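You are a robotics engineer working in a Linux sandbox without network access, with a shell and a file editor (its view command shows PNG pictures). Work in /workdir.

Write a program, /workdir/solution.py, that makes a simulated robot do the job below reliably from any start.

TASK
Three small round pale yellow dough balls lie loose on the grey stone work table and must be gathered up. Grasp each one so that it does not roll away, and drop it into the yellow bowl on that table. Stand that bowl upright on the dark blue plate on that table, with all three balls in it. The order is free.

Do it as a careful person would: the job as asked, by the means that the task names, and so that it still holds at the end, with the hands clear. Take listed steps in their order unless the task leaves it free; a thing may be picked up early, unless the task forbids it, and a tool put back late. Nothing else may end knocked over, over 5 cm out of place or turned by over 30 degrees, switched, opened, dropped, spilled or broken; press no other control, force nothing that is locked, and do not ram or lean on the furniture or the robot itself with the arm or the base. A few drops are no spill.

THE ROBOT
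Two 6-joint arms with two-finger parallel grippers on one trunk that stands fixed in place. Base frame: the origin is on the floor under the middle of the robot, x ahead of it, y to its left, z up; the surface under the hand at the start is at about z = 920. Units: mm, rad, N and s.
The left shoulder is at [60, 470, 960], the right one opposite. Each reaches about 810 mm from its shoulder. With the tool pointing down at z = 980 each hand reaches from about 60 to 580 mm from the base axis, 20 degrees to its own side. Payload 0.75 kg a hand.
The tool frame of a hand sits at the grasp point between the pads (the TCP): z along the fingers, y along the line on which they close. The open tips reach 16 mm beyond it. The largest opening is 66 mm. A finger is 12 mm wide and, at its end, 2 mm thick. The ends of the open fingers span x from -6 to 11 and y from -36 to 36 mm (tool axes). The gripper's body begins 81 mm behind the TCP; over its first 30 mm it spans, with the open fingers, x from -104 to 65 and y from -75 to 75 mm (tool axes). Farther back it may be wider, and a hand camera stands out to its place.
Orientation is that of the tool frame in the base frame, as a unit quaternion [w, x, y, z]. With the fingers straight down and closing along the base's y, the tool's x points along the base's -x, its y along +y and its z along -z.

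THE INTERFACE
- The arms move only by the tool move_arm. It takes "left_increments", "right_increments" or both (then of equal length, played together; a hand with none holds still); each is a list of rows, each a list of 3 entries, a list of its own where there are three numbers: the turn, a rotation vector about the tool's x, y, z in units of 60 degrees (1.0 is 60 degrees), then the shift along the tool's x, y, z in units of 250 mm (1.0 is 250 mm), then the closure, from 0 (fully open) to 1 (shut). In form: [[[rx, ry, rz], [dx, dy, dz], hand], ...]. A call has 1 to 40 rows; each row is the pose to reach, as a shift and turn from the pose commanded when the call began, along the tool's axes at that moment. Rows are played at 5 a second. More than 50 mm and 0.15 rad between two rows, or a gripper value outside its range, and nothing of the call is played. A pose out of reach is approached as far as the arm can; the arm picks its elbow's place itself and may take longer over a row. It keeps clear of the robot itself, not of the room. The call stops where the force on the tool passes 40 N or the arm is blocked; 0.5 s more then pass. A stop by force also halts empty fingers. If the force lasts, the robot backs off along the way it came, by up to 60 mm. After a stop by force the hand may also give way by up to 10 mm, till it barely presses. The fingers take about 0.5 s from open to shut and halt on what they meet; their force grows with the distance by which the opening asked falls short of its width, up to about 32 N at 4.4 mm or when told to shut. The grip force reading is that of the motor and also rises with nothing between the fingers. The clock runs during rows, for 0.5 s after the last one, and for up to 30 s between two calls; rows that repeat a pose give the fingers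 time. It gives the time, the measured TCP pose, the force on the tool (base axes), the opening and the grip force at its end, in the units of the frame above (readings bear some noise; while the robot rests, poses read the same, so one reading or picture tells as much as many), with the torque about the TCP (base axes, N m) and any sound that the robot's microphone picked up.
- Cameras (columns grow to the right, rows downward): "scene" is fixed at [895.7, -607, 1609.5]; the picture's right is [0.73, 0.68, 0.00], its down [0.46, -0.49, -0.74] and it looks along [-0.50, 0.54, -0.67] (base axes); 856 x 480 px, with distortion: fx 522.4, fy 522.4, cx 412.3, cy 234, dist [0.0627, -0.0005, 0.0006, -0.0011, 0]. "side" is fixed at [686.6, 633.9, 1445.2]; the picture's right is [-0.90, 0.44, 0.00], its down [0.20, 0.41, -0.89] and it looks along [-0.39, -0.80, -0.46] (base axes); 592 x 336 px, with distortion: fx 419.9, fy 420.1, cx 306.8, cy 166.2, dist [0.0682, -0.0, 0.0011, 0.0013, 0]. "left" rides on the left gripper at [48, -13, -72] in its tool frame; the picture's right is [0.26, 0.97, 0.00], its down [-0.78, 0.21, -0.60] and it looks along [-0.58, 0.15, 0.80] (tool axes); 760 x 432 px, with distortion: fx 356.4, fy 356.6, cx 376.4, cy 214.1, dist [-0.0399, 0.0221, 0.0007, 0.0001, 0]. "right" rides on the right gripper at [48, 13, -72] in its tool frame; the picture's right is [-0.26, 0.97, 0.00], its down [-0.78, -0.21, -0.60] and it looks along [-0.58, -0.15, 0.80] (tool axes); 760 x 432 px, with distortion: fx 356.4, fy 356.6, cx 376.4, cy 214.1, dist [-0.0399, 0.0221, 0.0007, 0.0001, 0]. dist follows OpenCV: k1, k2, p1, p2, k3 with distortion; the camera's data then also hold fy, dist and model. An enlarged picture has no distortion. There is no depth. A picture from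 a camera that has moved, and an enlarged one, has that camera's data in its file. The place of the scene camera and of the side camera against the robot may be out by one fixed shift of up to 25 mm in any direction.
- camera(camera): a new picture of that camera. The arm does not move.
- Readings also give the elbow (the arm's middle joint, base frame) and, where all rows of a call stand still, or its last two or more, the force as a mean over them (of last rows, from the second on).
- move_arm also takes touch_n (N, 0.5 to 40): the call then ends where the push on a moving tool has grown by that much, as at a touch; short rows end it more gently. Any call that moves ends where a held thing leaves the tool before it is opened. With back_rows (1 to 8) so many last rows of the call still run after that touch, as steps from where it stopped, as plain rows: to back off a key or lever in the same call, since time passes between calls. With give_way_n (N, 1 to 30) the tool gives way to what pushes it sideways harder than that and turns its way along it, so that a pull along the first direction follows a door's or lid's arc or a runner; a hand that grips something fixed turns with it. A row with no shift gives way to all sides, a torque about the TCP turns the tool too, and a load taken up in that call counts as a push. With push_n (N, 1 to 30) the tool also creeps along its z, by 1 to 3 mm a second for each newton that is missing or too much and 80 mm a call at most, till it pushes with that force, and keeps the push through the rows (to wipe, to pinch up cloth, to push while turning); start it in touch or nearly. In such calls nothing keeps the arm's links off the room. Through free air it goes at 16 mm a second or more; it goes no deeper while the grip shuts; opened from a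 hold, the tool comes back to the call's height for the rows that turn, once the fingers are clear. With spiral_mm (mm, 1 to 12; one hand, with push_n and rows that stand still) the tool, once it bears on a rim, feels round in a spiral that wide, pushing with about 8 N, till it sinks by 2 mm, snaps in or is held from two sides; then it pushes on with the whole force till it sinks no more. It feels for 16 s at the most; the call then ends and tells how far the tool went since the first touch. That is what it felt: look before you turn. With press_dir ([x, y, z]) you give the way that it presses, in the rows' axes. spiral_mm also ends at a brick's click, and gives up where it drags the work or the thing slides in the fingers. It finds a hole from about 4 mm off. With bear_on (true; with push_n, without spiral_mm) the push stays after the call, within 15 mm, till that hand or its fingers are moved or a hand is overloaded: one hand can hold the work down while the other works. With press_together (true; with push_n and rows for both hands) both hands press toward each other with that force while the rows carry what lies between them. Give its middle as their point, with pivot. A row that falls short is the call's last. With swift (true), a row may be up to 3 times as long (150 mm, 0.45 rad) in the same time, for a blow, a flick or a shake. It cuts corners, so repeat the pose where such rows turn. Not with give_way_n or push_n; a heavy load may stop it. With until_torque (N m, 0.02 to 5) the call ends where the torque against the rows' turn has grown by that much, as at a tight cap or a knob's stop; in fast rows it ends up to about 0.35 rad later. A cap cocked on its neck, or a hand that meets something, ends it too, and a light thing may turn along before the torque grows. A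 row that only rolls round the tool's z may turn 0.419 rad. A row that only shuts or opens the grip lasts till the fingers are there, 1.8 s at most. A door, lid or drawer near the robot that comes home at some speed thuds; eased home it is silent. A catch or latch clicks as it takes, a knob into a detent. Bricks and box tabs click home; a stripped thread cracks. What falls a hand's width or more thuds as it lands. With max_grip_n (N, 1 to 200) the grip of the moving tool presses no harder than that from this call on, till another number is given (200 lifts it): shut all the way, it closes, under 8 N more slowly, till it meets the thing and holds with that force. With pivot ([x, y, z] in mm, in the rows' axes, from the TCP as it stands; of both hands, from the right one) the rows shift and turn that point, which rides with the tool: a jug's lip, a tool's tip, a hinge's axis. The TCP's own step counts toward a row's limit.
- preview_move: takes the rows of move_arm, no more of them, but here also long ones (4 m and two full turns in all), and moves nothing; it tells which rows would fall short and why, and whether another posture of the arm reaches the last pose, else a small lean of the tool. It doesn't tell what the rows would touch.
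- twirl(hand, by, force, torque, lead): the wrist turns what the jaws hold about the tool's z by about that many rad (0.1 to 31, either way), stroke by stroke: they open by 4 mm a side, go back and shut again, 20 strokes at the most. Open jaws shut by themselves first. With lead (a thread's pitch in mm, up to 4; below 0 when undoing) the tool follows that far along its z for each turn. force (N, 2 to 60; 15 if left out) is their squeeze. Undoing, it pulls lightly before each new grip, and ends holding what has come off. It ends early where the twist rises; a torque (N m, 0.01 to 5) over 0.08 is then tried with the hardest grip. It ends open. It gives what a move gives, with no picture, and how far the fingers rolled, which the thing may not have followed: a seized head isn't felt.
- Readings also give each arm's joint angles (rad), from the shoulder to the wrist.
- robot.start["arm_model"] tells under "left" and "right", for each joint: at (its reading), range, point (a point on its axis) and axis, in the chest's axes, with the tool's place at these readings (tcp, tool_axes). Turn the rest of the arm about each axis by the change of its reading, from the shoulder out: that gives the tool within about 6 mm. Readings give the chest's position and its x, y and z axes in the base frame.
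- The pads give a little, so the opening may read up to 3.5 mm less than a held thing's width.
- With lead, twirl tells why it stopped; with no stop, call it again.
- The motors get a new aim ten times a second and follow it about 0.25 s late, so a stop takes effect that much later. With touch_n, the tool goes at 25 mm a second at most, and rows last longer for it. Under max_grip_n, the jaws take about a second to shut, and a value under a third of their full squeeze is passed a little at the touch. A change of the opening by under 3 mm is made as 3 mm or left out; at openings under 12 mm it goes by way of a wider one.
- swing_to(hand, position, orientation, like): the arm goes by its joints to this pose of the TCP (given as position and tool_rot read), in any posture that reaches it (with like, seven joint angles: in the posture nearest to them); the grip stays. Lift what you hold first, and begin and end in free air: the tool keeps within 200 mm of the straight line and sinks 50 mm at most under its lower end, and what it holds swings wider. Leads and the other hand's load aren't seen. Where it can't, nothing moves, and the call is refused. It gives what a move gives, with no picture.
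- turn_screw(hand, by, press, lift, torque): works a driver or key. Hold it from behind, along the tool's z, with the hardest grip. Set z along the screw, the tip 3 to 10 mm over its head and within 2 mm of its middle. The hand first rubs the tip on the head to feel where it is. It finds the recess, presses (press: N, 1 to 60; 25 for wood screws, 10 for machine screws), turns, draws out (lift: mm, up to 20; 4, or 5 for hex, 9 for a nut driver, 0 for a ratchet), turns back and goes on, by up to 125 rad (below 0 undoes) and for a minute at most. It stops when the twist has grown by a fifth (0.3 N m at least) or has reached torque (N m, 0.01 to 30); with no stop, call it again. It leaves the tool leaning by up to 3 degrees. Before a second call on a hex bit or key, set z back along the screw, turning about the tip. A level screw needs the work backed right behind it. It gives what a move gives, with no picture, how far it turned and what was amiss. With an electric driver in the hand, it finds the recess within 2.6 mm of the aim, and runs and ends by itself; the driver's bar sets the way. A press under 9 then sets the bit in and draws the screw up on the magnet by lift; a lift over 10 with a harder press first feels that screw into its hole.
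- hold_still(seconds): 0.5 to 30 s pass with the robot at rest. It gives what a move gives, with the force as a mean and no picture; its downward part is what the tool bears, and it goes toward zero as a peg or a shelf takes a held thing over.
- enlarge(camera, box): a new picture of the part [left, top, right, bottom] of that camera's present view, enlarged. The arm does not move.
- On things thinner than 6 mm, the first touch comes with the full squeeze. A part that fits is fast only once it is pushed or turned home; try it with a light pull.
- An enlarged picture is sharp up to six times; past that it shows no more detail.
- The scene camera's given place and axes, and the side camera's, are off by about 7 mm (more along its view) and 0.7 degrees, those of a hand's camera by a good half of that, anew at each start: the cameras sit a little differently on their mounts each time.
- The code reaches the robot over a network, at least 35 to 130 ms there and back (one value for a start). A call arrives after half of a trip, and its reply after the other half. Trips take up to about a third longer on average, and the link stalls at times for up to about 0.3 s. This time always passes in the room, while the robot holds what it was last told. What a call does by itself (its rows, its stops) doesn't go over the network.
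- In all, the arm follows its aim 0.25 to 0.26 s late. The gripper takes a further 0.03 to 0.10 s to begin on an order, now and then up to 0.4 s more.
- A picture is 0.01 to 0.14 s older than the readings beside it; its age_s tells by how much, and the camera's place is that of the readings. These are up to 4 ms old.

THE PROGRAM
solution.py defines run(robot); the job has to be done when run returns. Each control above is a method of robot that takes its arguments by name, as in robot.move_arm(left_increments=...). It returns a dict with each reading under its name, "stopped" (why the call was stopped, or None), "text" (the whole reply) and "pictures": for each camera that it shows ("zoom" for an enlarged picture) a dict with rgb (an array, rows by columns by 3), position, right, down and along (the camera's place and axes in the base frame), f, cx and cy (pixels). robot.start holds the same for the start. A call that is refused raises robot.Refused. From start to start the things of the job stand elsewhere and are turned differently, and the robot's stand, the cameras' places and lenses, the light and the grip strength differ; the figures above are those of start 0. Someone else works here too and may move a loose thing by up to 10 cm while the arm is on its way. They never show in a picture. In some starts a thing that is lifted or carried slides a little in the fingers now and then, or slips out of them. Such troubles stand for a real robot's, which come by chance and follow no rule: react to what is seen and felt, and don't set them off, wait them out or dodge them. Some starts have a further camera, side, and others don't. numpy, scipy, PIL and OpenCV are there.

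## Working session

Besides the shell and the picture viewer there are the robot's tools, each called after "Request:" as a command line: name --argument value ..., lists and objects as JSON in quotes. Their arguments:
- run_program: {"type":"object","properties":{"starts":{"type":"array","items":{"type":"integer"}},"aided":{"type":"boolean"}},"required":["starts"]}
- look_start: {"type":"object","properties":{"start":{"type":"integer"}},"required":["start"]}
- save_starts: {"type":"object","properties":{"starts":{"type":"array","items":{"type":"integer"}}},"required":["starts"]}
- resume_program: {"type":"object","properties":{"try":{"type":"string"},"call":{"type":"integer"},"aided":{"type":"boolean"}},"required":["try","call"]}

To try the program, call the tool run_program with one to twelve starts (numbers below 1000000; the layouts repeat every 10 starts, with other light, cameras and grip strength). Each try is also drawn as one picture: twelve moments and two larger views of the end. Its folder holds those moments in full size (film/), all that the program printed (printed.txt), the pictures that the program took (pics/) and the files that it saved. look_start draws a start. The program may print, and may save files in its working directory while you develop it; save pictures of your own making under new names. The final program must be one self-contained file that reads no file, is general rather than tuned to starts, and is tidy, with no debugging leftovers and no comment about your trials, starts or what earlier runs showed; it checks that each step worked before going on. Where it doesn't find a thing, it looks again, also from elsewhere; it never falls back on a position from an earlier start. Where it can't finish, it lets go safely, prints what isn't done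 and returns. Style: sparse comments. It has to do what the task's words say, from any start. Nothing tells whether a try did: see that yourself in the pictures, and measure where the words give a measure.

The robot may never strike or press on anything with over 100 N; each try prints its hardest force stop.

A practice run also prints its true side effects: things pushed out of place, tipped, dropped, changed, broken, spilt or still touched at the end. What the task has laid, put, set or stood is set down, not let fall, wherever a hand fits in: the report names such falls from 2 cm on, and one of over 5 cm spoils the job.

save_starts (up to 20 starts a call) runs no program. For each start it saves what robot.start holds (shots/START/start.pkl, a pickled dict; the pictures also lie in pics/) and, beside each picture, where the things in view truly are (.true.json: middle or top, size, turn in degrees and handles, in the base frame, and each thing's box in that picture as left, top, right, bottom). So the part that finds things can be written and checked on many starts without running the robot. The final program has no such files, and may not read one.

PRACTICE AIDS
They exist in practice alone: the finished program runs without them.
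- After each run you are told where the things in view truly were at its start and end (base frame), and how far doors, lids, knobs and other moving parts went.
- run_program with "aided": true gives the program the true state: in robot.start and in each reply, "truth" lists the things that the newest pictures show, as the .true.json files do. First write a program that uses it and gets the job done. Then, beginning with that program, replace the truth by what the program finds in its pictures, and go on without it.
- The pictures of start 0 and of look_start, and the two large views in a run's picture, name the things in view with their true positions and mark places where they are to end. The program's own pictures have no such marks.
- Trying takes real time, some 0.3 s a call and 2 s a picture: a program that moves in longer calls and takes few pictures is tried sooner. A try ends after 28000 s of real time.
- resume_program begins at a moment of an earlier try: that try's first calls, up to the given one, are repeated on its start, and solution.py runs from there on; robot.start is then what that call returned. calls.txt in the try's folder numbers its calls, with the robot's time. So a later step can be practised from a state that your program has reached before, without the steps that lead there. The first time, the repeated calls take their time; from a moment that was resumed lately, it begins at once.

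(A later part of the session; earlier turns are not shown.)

View /workdir/dev/z.png

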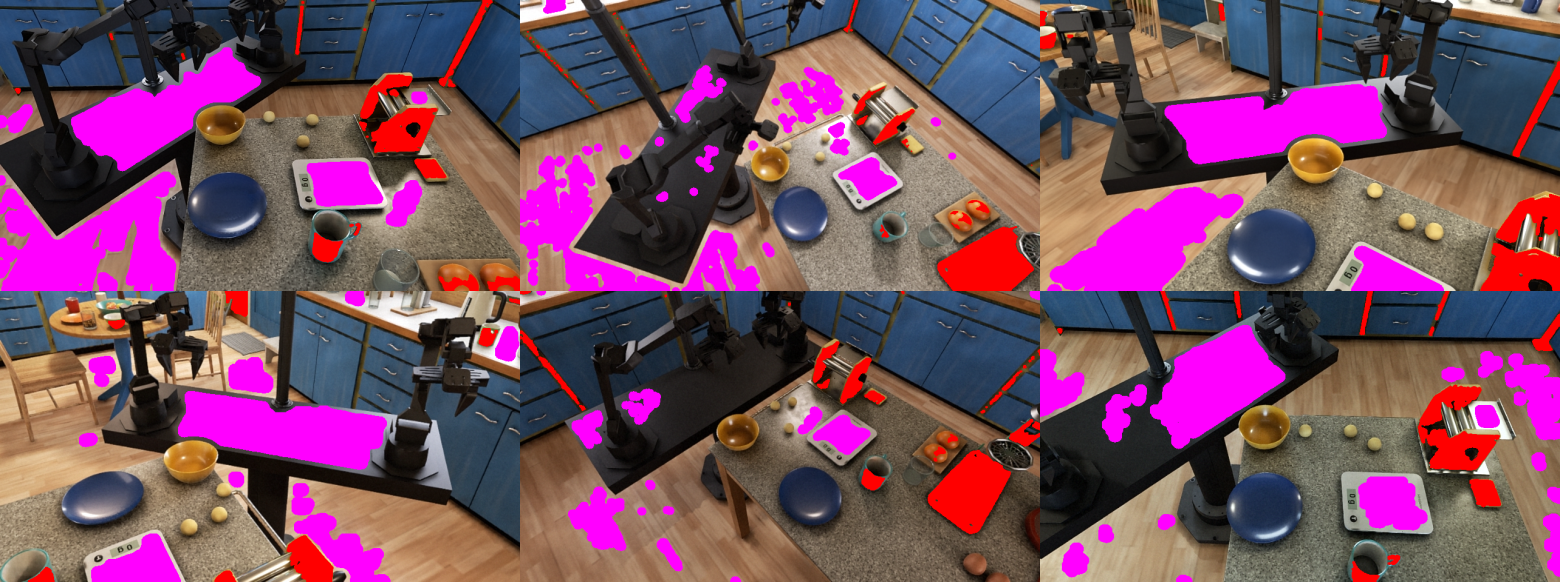

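```bash
cd /workdir; ls; ls src dev runs; cat src/10_head.py src/20_vision.py
```

```text
dev
pics
runs
shots
solution.py
src
start0
dev:
base.py
col.py
col2.py
fric.py
grip.py
lib.py
prof.py
prof2.py
r.png
s_a.png
s_b.png
s_c.png
sd.png
sheet.py
show3.py
t1.py
t2.py
t3.py
tab.py
tips.pkl
tips0.py
tips1.py
z.png

runs:
002_start12
003_start1
003_start13
004_start4
004_start7

src:
10_head.py
20_vision.py
30_arm.py
"""Gather three dough balls into the yellow bowl and stand the bowl on the blue plate."""
from copy import copy
from dataclasses import dataclass, field

import cv2
import numpy as np
from scipy.ndimage import map_coordinates
from scipy.spatial.transform import Rotation

TABLE = 920.0
UP = np.array([0.0, 0.0, 1.0])
WORK_CENTRE = np.array([520.0, 0.0, TABLE])
WORK_RADIUS = 480.0
HANDS = ("left", "right")
BALLS = 3


class Trouble(Exception):
    """A step cannot be completed."""


def norm(v):
    return np.linalg.norm(v, axis=-1)


def unit(v):
    v = np.asarray(v, float)
    return v / np.maximum(norm(v), 1e-9)[..., None]


def ramp(x, zero, one):
    return np.clip((x - zero) / (one - zero), 0.0, 1.0)


def turn(vector):
    return cv2.Rodrigues(np.asarray(vector, float))[0]


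def turn_vector(matrix):
    return Rotation.from_matrix(matrix).as_rotvec()


def heading(angle):
    return np.array([np.cos(angle), np.sin(angle), 0.0])


def bearing(v):
    return np.arctan2(v[1], v[0])


def gap(a, b):
    """Horizontal distance."""
    return norm((np.asarray(a) - b)[..., :2])


# ---------------------------------------------------------------- seeing


@dataclass
class Shape:
    """A round thing, as rings (radius, height) over the middle of its foot."""

    colour: str
    edge: str
    rings: np.ndarray
    oval: float

    @property
    def radius(self):
        return self.rings[:, 0].max()

    @property
    def height(self):
        return self.rings[:, 1].max()


EQUATOR = 14.0
ARC = np.radians(np.linspace(-55, 90, 14))
BALL = Shape("dough", "dough", np.c_[19.8 * np.cos(ARC), EQUATOR + 17.0 * np.sin(ARC)], 0.005)
BOWL = Shape("bowl", "glaze",
             np.array([[41, 0], [50, 9], [58, 19], [65, 33], [70, 47], [73.4, 59], [72.5, 61]]), 0.017)
PLATE = Shape("plate", "plate", np.array([[55, 0], [95.5, 21], [95, 24]]), 0.018)
BOWL_FLOOR = 8.0
PLATE_FLOOR = 11.0
FINGER_END = np.array([[11.9, 9.8, -4.0], [8.2, 0.0, 16.0], [-2.1, 0.0, 16.0], [-5.9, 0.0, -4.0]])


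@dataclass
class Sighting:
    foot: np.ndarray
    up: np.ndarray
    support: float
    quality: float = 0.0


class View:
    """One picture, with its camera and soft maps of the colours that matter."""

    def __init__(self, picture, shift=0.0, fixed=False):
        self.origin = np.array(picture["position"], float) + shift
        self.axes = unit([picture[k] for k in ("right", "down", "along")])
        self.focal = np.array([picture["f"], picture.get("fy", picture["f"])])
        self.centre = np.array([picture["cx"], picture["cy"]])
        self.dist = np.array(picture.get("dist", np.zeros(5)), float)
        self.fixed = fixed
        rgb = cv2.GaussianBlur(np.asarray(picture["rgb"], np.float32), (0, 0), 1.0)
        self.size = np.array(rgb.shape[1::-1])
        r, g, b = np.moveaxis(np.log(rgb + 10), 2, 0)
        yellow, red = g - b, r - g
        gold = yellow - red
        light = rgb.max(axis=2)
        lit = ramp(light, 25, 45)
        self.maps = {
            "light": np.log(light + 20),
            "gold": gold,
            "red": red,
            "dough": ramp(gold, 0.13, 0.27) * ramp(gold, 0.66, 0.50) * ramp(red, -0.10, -0.03)
            * ramp(red, 0.45, 0.33) * lit,
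            "bowl": ramp(gold, 0.25, 0.55) * ramp(yellow, 0.50, 0.85) * ramp(red, 0.0, 0.10),
            "glaze": ramp(gold, 0.10, 0.34) * ramp(red, -0.05, 0.03) * lit,
            "plate": ramp(yellow, 0.08, -0.25) * ramp(gold, 0.10, -0.02),
            "stone": ramp(gold, 0.26, 0.18) * ramp(red, 0.26, 0.20) * ramp(yellow, -0.2, -0.1) * lit,
            "hidden": ramp(light, 55, 35) * ramp(np.abs(yellow), 0.40, 0.28),
        }

    def project(self, points):
        local = (points - self.origin) @ self.axes.T
        ahead = local[..., 2:] > 5
        xy = np.clip(local[..., :2] / np.where(ahead, local[..., 2:], 1), -3, 3)
        x, y = xy[..., 0], xy[..., 1]
        k1, k2, p1, p2 = self.dist[:4]
        r2 = x * x + y * y
        bent = xy * (1 + k1 * r2 + k2 * r2 * r2)[..., None] + np.stack(
            [2 * p1 * x * y + p2 * (r2 + 2 * x * x), 2 * p2 * x * y + p1 * (r2 + 2 * y * y)], axis=-1)
        return np.where(ahead, bent * self.focal + self.centre, -1e4)

    def pixel_size(self, points):
        return (points - self.origin) @ self.axes[2] / self.focal[0]

    def covers(self, pixels, margin=1):
        return ((pixels >= margin) & (pixels <= self.size - 1 - margin)).all(axis=-1)

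    def sample(self, name, pixels):
        return map_coordinates(self.maps[name], [pixels[..., 1], pixels[..., 0]], order=1, mode="nearest")

    def hidden(self, pixels):
        return np.maximum(self.sample("hidden", pixels), ~self.covers(pixels))

    def region(self, points):
        """The part of the picture that the hull of these points covers."""
        pixels = self.project(points)
        pixels = np.clip(pixels[pixels[:, 0] > -9e3], -3e3, 3e3).astype(np.int32)
        mask = np.zeros(self.size[::-1], np.uint8)
        return cv2.fillConvexPoly(mask, cv2.convexHull(pixels), 1) if len(pixels) > 2 else mask

    def silhouette(self, shape, foot, grow):
        points, normals = self.outline(shape, foot, UP, 40)
        return self.region(points + normals * grow)

    def without(self, mask):
        """This view with a part of it left out of account."""
        view = copy(self)
        view.maps = dict(self.maps, hidden=np.maximum(self.maps["hidden"], mask))
        return view

    def outline(self, shape, feet, up, count):
        """Points of the silhouette, and the normals of the sight planes that touch it there."""
        feet = feet[..., None, :]
        sight = unit(feet + up * shape.height / 2 - self.origin)
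        across = unit(np.cross(sight, up + 0.01 * self.axes[1]))
        steep = np.minimum(np.abs(sight @ up), 1)[..., None]
        aspect = np.minimum(1, steep + np.sqrt(1 - steep ** 2) * shape.height / (2 * shape.radius))
        angle = np.linspace(0, 2 * np.pi, count, endpoint=False)[:, None]
        normals = spokes = unit(across * aspect * np.cos(angle) + np.cross(sight, across) * np.sin(angle))
        for _ in range(3):
            rise = normals @ up
            flat = normals - rise[..., None] * up
            ring = shape.rings[(np.stack([norm(flat), rise], axis=-1) @ shape.rings.T).argmax(axis=-1)]
            points = feet + unit(flat) * ring[..., :1] + up * ring[..., 1:]
            rays = points - self.origin
            lean = (rays * spokes).sum(-1) / np.maximum((rays * sight).sum(-1), 1)
            normals = unit(spokes - sight * lean[..., None])
        return points, normals

    def search(self, shape, around, reach, most):
        """The places near a given one where the picture looks most like the shape, best first."""
        steps = np.arange(-reach, reach + 1, max(3.0, shape.radius / 9, reach / 130))
        feet = around + np.stack(np.meshgrid(steps, steps, [0.0]), axis=-1).reshape(-1, 3)
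        middles = feet + UP * shape.height / 2
        probes = np.array([heading(a) for a in np.arange(5) * 1.257]) * shape.radius / 2
        keep = self.covers(self.project(middles), -self.size[1] / 3) & (gap(feet, around) <= reach)
        keep &= self.sample(shape.colour, self.project(middles[:, None] + probes)).max(axis=1) > 0.5
        feet, middles = feet[keep], middles[keep, None]
        if not len(feet):
            return []
        points, normals = self.outline(shape, feet, UP, 20)
        band = 3.0 + shape.radius / 12
        inner, outer, core = (self.project(p) for p in (
            points - normals * band, points + normals * band, (points + 1.5 * middles) / 2.5))
        clear = 1 - np.maximum(self.hidden(inner), self.hidden(outer))
        edge = self.sample(shape.colour, inner) - self.sample(shape.colour, outer)
        filled = np.maximum(self.sample(shape.colour, core), self.hidden(core)).mean(axis=1)
        score = (edge * clear).sum(axis=1) / (0.7 * clear.sum(axis=1) + 6) * (0.5 + 0.5 * filled)
        places = []
        while len(places) < most and score.max() > 0.25:
            places.append(feet[score.argmax()])
            score[gap(feet, places[-1]) < 1.2 * shape.radius] = 0
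        return places

    def edges(self, shape, foot, up, width):
        """Where the shape's colour ends, sought across its expected silhouette."""
        points, normals = self.outline(shape, foot, up, 72)
        offsets = np.linspace(-width, width, 41)
        pixels = self.project(points[:, None] + normals[:, None] * offsets[:, None])
        colour, hidden = self.sample(shape.edge, pixels), self.hidden(pixels)
        kernel = np.r_[np.ones(6), 0, -np.ones(6)] / 6
        step = np.array([np.correlate(row, kernel) for row in colour])
        best = step.argmax(axis=1)
        rows, window = np.arange(len(best))[:, None], best[:, None] + np.arange(13)
        levels = colour[rows, window]
        high, low = levels[:, :3].mean(axis=1), levels[:, -3:].mean(axis=1)
        share = np.clip((levels.mean(axis=1) - low) / np.maximum(high - low, 0.1), 0, 1)
        shift = offsets[best] + (13 * share - 0.5) * width / 20
        found = (hidden[rows, window].mean(axis=1) < 0.25) & (step.max(axis=1) > 0.35)
        return points[found], normals[found], shift[found]

    def fit(self, shape, start, slack, lean):
        """Fit the silhouette, with the foot near its starting height (slack) and near upright (lean)."""
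        foot, tilt, oval = np.array(start, float), np.zeros(3), np.zeros(2)
        pixel = self.pixel_size(foot)
        noise = max(0.45, 0.6 * pixel, shape.radius / 110)
        prior = 1 / np.array([50, 50, slack, lean, lean, shape.oval, shape.oval])
        for share in (3.0, 2.0, 1.5, 1.0, 1.0, 1.0):
            up = unit(UP + tilt)
            width = max(share * (2.5 + shape.radius / 18), 7 * pixel)
            points, normals, shift = self.edges(shape, foot, up, width)
            if len(shift) < 12:
                return None
            arms = points - foot
            angle = 2 * np.arctan2(normals[:, 1], normals[:, 0])
            bulge = np.c_[np.cos(angle), np.sin(angle)] * (gap(normals, 0) * gap(arms, 0))[:, None]
            rock = normals[:, :2] * arms[:, 2:] - arms[:, :2] * normals[:, 2:]
            design, wanted = np.c_[normals, rock, bulge], shift - bulge @ oval
            pull = prior * np.r_[0, 0, start[2] - foot[2], -tilt[:2], -oval]
            # Glossy walls lose their colour when seen edge-on, so rims count for more.
            trust = np.where((shape is BALL) | (arms @ up > 0.8 * shape.height), 1.0, 0.4)
            weight = np.ones(len(shift))
            for _ in range(6):
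                scale = trust * weight / (2 * noise)
                system = np.vstack([design * scale[:, None], np.diag(prior)])
                change = np.linalg.lstsq(system, np.r_[wanted * scale, pull], rcond=None)[0]
                miss = trust * (wanted - design @ change) / noise
                weight = 1 / (1 + (miss / (1.5 * share)) ** 2)
            foot, oval = foot + change[:3], oval + change[5:]
            tilt[:2] += change[3:5]
        return Sighting(foot, unit(UP + tilt), (np.abs(miss) < 2.5).sum() / 72)

    def quality(self, shape, seen):
        """How far the colours in and around a fitted silhouette bear it out, from 0 to 1."""
        points, normals = self.outline(shape, seen.foot, seen.up, 48)
        middle = seen.foot + seen.up * shape.height / 2
        core = self.project(np.vstack([middle + (points - middle) * share for share in (0.25, 0.5, 0.75)]))
        ring = self.project(np.vstack([points + normals * 8, points + normals * 15]))
        inside, outside = 1 - self.hidden(core), 1 - self.hidden(ring)
        if seen.support < 0.2 or inside.mean() < 0.25 or outside.mean() < 0.2:
            return 0.0
        filled = np.average(self.sample(shape.edge, core), weights=inside)
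        spill = np.average(self.sample(shape.colour, ring), weights=outside)
        agrees = min(1.0, seen.support / max(outside.mean(), 0.4))
        if shape is not BALL:
            return agrees * ramp(filled, 0.3, 0.75) * ramp(spill, 0.45, 0.1)
        ground = np.average(self.sample("stone", ring), weights=outside)
        glaze = np.average(self.sample("bowl", ring), weights=outside)
        return agrees * ramp(filled, 0.5, 0.9) * (0.4 + 0.6 * ramp(ground, 0.2, 0.7)) * ramp(glaze, 0.3, 0.03)

    def sightings(self, shape, around, reach, most, slack=12.0, lean=0.05):
        """Things of this shape near a place, the most convincing first."""
        found = []
        for place in self.search(shape, np.asarray(around, float), reach, most):
            seen = self.fit(shape, place, slack, lean)
            if seen is None or abs(seen.foot[2] - place[2]) > 50:
                continue
            seen.quality = self.quality(shape, seen)
            if self.fixed:
                # From afar the known height of the table tells the distance better than the size does.
                ray = seen.foot + UP * shape.height * 0.7 - self.origin
                seen.foot = seen.foot + ray * (place[2] - seen.foot[2]) / ray[2]
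            found.append(seen)
        distinct = []
        for seen in sorted(found, key=lambda s: -s.quality):
            if seen.quality > 0.3 and all(gap(seen.foot, s.foot) > 1.5 * shape.radius for s in distinct):
                distinct.append(seen)
        return distinct

    def find(self, shape, around, reach, **priors):
        found = self.sightings(shape, around, reach, 2, **priors)
        return found[0] if found and found[0].quality > 0.42 else None

    def mount_error(self, position, axes, opening):
        """How far a hand camera sits from its stated place, by where the finger ends appear."""
        points, normals = [], []
        for side in (-1, 1):
            corners = position + ((FINGER_END + [0, opening / 2, 0]) * [1, side, 1]) @ axes.T
            pixels = self.project(corners)
            for i in range(3):
                normal = unit((pixels[i + 1] - pixels[i])[::-1] * [1, -1])
                normal *= np.sign(normal @ (pixels[i] + pixels[i + 1] - 2 * pixels.mean(axis=0)))
                points.append(np.linspace(corners[i], corners[i + 1], 12)[1:-1])
                normals.append(np.tile(normal, (10, 1)))
        points, normals = np.vstack(points), np.vstack(normals)
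        shift = np.zeros(3)
        for span, step, band in ((13.5, 1.5, 5.0), (2.0, 0.5, 2.5), (0.75, 0.25, 1.2)):
            steps = np.arange(-span, span + 0.01, step)
            shifts = shift + np.stack(np.meshgrid(steps, steps, steps), axis=-1).reshape(-1, 3)
            pixels = self.project(points - (shifts @ axes.T)[:, None])
            contrast = self.sample("light", pixels + band * normals) - self.sample("light", pixels - band * normals)
            best = np.tanh(contrast / 0.7).mean(axis=1).argmax()
            shift = shifts[best]
        sharp = (contrast[best] > 0.12).reshape(6, 10).mean(axis=1)
        return shift if sharp.min() >= 0.5 and sharp.mean() > 0.85 else None


class Clutter:
    """The other things on the table, as one picture shows them: bright tall ones and smooth flat ones."""

    def __init__(self, view, known):
        self.view = view = copy(view)
        maps, pixel = view.maps, view.pixel_size(WORK_CENTRE)
        grain = cv2.GaussianBlur(np.abs(maps["light"] - cv2.GaussianBlur(maps["light"], (0, 0), 2)), (0, 0), 2)
        stone = maps["stone"] > 0.5
        table = stone & (view.silhouette(PLATE, WORK_CENTRE, 100) > 0)
        usual = np.percentile(grain[table], 60) if table.any() else 0.0
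        masks = {"tall": ((maps["gold"] > 0.42) & (maps["hidden"] < 0.5), 10),
                 "flat": (stone & (grain < 0.45 * usual) & (maps["gold"] < 0.1), 35)}
        other = sum((view.silhouette(shape, foot, 6) for shape, foot in known), np.zeros_like(stone)) == 0
        view.maps = {}
        for name, (mask, least) in masks.items():
            disc = cv2.getStructuringElement(cv2.MORPH_ELLIPSE, (max(3, int(least / pixel)),) * 2)
            mask = cv2.morphologyEx((mask & other).astype(np.uint8), cv2.MORPH_OPEN, disc)
            view.maps[name] = cv2.distanceTransform(1 - mask, cv2.DIST_L2, 5)

    def nearness(self, name, points, within):
        pixels = self.view.project(points)
        distance = self.view.sample(name, pixels) * self.view.pixel_size(points)
        return ramp(distance, within, 0) * self.view.covers(pixels)
```

```bash
cd /workdir; cat src/30_arm.py; cat dev/lib.py; cat dev/t1.py
```

```text
# ---------------------------------------------------------------- moving

OPEN = 66.0
WRIST = 200.0
STRETCH = 598.0
TRAVEL_HEIGHT = TABLE + 230
JOINTS = [0, 1, 3, 4, 5, 6]


def tool_axes(azimuth, tilt):
    """Fingers down, leaning by tilt toward the azimuth, and closing level across it."""
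    z = heading(azimuth) * np.sin(tilt) - UP * np.cos(tilt)
    y = heading(azimuth + np.pi / 2)
    return np.column_stack([np.cross(y, z), y, z])


def finger_points(opening, side, depths):
    points = []
    for back in depths:
        wide, thick = min(5 + 0.33 * back, 25), min(2 + 0.49 * back, 42)
        points += [[3 + x, side * (opening / 2 + y), 16 - back]
                   for x in np.linspace(-wide, wide, 3) for y in np.linspace(0, thick, 2 if thick < 16 else 3)]
    return np.array(points)


def gripper_points(opening):
    """Points on the fingers, the rail and both camera housings, in the tool frame."""
    parts = [finger_points(opening, side, range(0, 97, 12)) for side in (-1, 1)]
    for xs, ys, zs in (((-28, 0, 28), np.linspace(-75, 75, 9), (-81, -111)),
                       ((-104, -80, -55), (-22, 0, 22), (-90, -125)),
                       ((42, 54, 65), (-25, -8, 8, 25), (-68, -90))):
        parts.append(np.stack(np.meshgrid(xs, ys, zs), axis=-1).reshape(-1, 3))
    return np.vstack(parts)


class Link:
    """The robot and its latest readings."""

    def __init__(self, robot):
        self.robot = robot
        self.readings = robot.start

    def move(self, **arguments):
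        self.readings = self.robot.move_arm(**arguments)
        return self.readings

    def picture(self, camera):
        return self.robot.camera(camera=camera)["pictures"][camera]

    def enlarged(self, camera, box):
        return self.robot.enlarge(camera=camera, box=[int(v) for v in box])["pictures"]["zoom"]


class Arm:
    """One arm, with its kinematics, its joint friction and its camera."""

    def __init__(self, link, hand):
        self.link, self.hand = link, hand
        start = link.robot.start
        model, chest = start["arm_model"][hand], np.array(start["chest position"])
        self.home = np.array(model["at"])[JOINTS]
        self.limits = np.array(model["range"])[JOINTS]
        self.pivots = np.array(model["point"])[JOINTS] + chest
        self.hinges = unit(np.array(model["axis"])[JOINTS])
        self.tool = np.array(model["tcp"]) + chest, Rotation.from_matrix(np.transpose(model["tool_axes"])).as_matrix()
        self.shoulder = self.pivots[1]
        self.bias = np.zeros(6)
        self.closure = 1 - min(self.width / OPEN, 1)
        self.aim = self.forward(self.joints + self.lag(self.joints, 0.3))[:2]
        self.mount = View(start["pictures"][hand]).mount_error(self.position, self.axes, self.width)
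        self.parked = False

    @property
    def position(self):
        return np.array(self.link.readings[f"{self.hand}_position"])

    @property
    def axes(self):
        return Rotation.from_quat(np.roll(self.link.readings[f"{self.hand}_tool_rot"], -1)).as_matrix()

    @property
    def width(self):
        return self.link.readings[f"{self.hand}_width"]

    @property
    def joints(self):
        read = np.array(self.link.readings[f"{self.hand}_joint angles"])[JOINTS]
        solved = self.inverse(self.position, self.axes, read)
        return read if solved is None else solved

    def forward(self, joints):
        axes, shift, hinges, pivots = np.eye(3), np.zeros(3), [], []
        for hinge, pivot, angle in zip(self.hinges, self.pivots, joints - self.home):
            hinges.append(axes @ hinge)
            pivots.append(axes @ pivot + shift)
            step = turn(hinge * angle)
            shift, axes = shift + axes @ (pivot - step @ pivot), axes @ step
        position = axes @ self.tool[0] + shift
        return position, axes @ self.tool[1], np.c_[np.cross(hinges, position - pivots), hinges].T

    def inverse(self, position, axes, joints):
        joints = np.array(joints)
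        for _ in range(40):
            at, turned, jacobian = self.forward(joints)
            error = np.r_[position - at, turn_vector(axes @ turned.T)]
            if norm(error[:3]) < 0.01 and norm(error[3:]) < 1e-4:
                inside = (joints > self.limits[:, 0] + 0.02) & (joints < self.limits[:, 1] - 0.02)
                return joints if inside.all() else None
            step = np.linalg.lstsq(jacobian, error, rcond=None)[0]
            joints += step * min(1, 0.3 / np.abs(step).max())
            joints[2] = max(joints[2], 0.25)
        return None

    def stretch(self, positions, axes):
        return norm(positions - WRIST * axes[..., 2] - self.shoulder)

    def within_reach(self, position, axes):
        """The position, drawn in toward the shoulder as far as need be."""
        wrist = position - WRIST * axes[:, 2] - self.shoulder
        excess = gap(wrist, 0) - np.sqrt(max(STRETCH ** 2 - wrist[2] ** 2, 0))
        return position - heading(bearing(wrist)) * max(excess, 0)

    def play(self, joints):
        """Half the dead band of each joint; at the shoulder it grows with the lever."""
        lever = gap(self.forward(joints)[0], self.shoulder)
        return np.array([2.2, 6 + lever / 42, 7.5, 2.2, 2.5, 2.5]) / 1000

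    def lag(self, joints, sense):
        """By how much the aim must lead each joint that moves in this sense."""
        play = self.play(joints)
        return self.bias + sense * play - np.array([0, play[1] + 0.003, play[2], 0, 0, 0])

    def follow(self, poses, step=25.0, **options):
        """Pass through the poses on straight lines; False if the robot stopped on the way."""
        first = joints = anchor = self.joints
        aimed = self.inverse(*self.aim, joints)
        sense = np.zeros(6) if aimed is None else np.clip(
            (aimed - joints - self.lag(joints, 0)) / self.play(joints), -1, 1)
        position, axes, aims = self.position, self.axes, []
        for goal, goal_axes in poses:
            goal, swing = self.within_reach(goal, goal_axes), turn_vector(axes.T @ goal_axes)
            count = int(max(1, np.ceil(norm(goal - position) / step), np.ceil(norm(swing) * 250 / step)))
            for share in np.arange(1, count + 1) / count:
                turned = axes @ turn(swing * share)
                solved = self.inverse(self.within_reach(position + (goal - position) * share, turned), turned, joints)
                if solved is None:
                    continue
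                joints = solved
                moving = np.abs(joints - anchor) > 0.002
                sense, anchor = np.where(moving, np.sign(joints - anchor), sense), np.where(moving, joints, anchor)
                aims.append(self.forward(joints + self.lag(joints, sense))[:2])
            position, axes = goal, goal_axes
        if solved is None:
            raise Trouble(f"a pose is beyond the joints of the {self.hand} arm")
        self.parked = False
        if not self.send(aims + aims[-1:], **options):
            self.aim = self.forward(self.joints + self.lag(self.joints, 0))[:2]
            return False
        reached = self.joints
        driven = (np.abs(joints - first) > 0.002) | (np.abs(joints - reached) > 0.003)
        self.bias = np.clip(self.bias + 0.7 * driven * (joints - reached), -0.06, 0.06)
        return True

    def send(self, aims, **options):
        dense = [self.aim]
        for position, axes in aims:
            last, last_axes = dense[-1]
            swing = turn_vector(last_axes.T @ axes)
            count = int(max(norm(position - last) / 45, norm(swing) / 0.14)) + 1
            dense += [(last + (position - last) * k / count, last_axes @ turn(swing * k / count))
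                      for k in range(1, count + 1)]
        for first in range(1, len(dense), 40):
            origin, frame = self.aim
            rows = [[(turn_vector(frame.T @ axes) / (np.pi / 3)).tolist(),
                     (frame.T @ (position - origin) / 250).tolist(), self.closure]
                    for position, axes in dense[first:first + 40]]
            reply = self.link.move(**{f"{self.hand}_increments": rows}, **options)
            self.aim = dense[first + len(rows) - 1]
            if reply["stopped"]:
                print(f"The {self.hand} arm stopped: {reply['stopped']}")
                return False
        return True

    def go(self, position, axes, tolerance=4.0, step=20.0, via=()):
        """Move to a pose and work off what friction leaves of the way."""
        position = self.within_reach(position, axes)
        for attempt in range(4):
            if not self.follow([*(via if attempt == 0 else ()), (position, axes)], step):
                raise Trouble(f"the {self.hand} arm was stopped")
            if norm(self.position - position) < tolerance:
                return

    def travel(self, position, axes):
        """Go to a pose by way of the free space over the things."""
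        via = []
        if gap(self.position, position) > 120:
            height = max(TRAVEL_HEIGHT, position[2])
            via = [(np.r_[self.position[:2], height], self.axes), (np.r_[position[:2], height], axes)]
        self.go(position, axes, 12.0, 35.0, via)

    def back_out(self, distance, step=15.0):
        self.follow([(self.position - distance * self.axes[:, 2], self.axes)], step)

    def set_opening(self, opening, force=200.0):
        self.closure = float(1 - opening / OPEN)
        self.send([self.aim] * 2, max_grip_n=force)

    def look(self):
        picture = self.link.picture(self.hand)
        if self.mount is None and self.width > 50:
            self.mount = View(picture).mount_error(self.position, self.axes, self.width)
        view = View(picture, 0.0 if self.mount is None else self.axes @ self.mount)
        for side in (-1, 1):
            ends = (FINGER_END + [0, self.width / 2, 0]) * [1, side, 1]
            ends = np.vstack([ends, ends[[0, 3]] + 2 * (ends[[0, 3]] - ends[[1, 2]])])
            view = view.without(cv2.dilate(view.region(self.position + ends @ self.axes.T), np.ones((7, 7))))
        return view


import sys,glob,pickle,json,numpy as np,cv2
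np.set_printoptions(linewidth=220,suppress=True,precision=1)
src=''.join(open(f).read() for f in sorted(glob.glob('/workdir/src/*.py')))
exec(compile(src,'src','exec'))
def truth(s):
    th={}
    for f in glob.glob(f'/workdir/shots/{s}/pics/*.true.json'):
        for t in json.load(open(f))['things']: th[(t['name'],tuple(t['centre']))]=t
    return list(th.values())
def feet(T,name): return [np.array(t['centre'][:2]+[t['foot_top_z'][0]]) for t in T if name in t['name'] and 'foot_top_z' in t]
def draw(im,v,shape,s,col=(0,255,0)):
    P,_=v.outline(shape,s.foot,s.up,72); uv=np.clip(v.project(P),-3000,3000)
    cv2.polylines(im,[(uv*16).astype(np.int32)],True,col,1,cv2.LINE_AA,4)
def tile(ims,cols,out='/workdir/dev/z.png',w=None):
    w=w or ims[0].shape[1]; h=int(w*ims[0].shape[0]/ims[0].shape[1]); ims=[cv2.resize(i,(w,h),interpolation=cv2.INTER_AREA) for i in ims]
    while len(ims)%cols: ims.append(ims[0]*0)
    cv2.imwrite(out,np.vstack([np.hstack(ims[i:i+cols]) for i in range(0,len(ims),cols)]))
exec(open('dev/lib.py').read())
good=[];bad=[];Q={'bowl':[],'plate':[]}; ims=[]
for s in range(int(sys.argv[1]),int(sys.argv[2])):
    d=pickle.load(open(f'shots/{s}/start.pkl','rb')); T=truth(s)
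    for cam in sys.argv[3].split(','):
        if cam not in d['pictures']: continue
        v=View(d['pictures'][cam],fixed=True); C=WORK_CENTRE; out=''; E=[]; F={}
        for n,sh in (('bowl',BOWL),('plate',PLATE)):
            fs=v.sightings(sh,C,480,3); f=F[n]=fs[0] if fs else None
            if f is None: out+=' NO'+n
            else:
                e=f.foot-feet(T,n)[0]; E.append(e[:2]); Q[n].append(f.quality)
                if norm(e)>70: out+=' FALSE'+n
                if len(fs)>1: out+=' second %s %.2f/%.2f'%(n,fs[1].quality,f.quality)
        v2=v.without(v.silhouette(BOWL,F['bowl'].foot,3)) if F['bowl'] else v
        bs=v2.sightings(BALL,C,480,25,slack=3)
        off=np.mean(E,0) if E else np.zeros(2); k=0; gb=[]
        for b in bs:
            e=min((b.foot-t for t in feet(T,'ball')),key=lambda e:norm(e[:2]-off))[:2]
            if norm(e-off)<25: good.append(b.quality); k+=1; E.append(e); gb.append(b.foot)
            else: bad.append((b.quality,s,*b.foot[:2]))
        if k<3: out+=' balls%d'%k
        E=np.array(E); sp=norm(E-E.mean(0)).max()
        if out or sp>10: print(s,cam,out,'off',off.round(),'spread %.0f'%sp)
        if s in (0,1,2,4,8,9) and cam=='scene':
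            c=Clutter(v,[(BOWL,F['bowl'].foot),(PLATE,F['plate'].foot)]+[(BALL,b) for b in gb]); im=d['pictures'][cam]['rgb'][:,:,::-1].copy()
            im[c.view.maps['tall']==0]=(0,0,255); im[c.view.maps['flat']==0]=(255,0,255); ims.append(im)
np.set_printoptions(precision=2)
print('good',np.percentile(good,[0,2,10,50]),{k:np.percentile(q,[0,2,10,50]) for k,q in Q.items()}); bad=np.array(bad); print(len(bad)); print(bad[np.argsort(-bad[:,0])][:8])
if ims: tile(ims,3,w=520)
```

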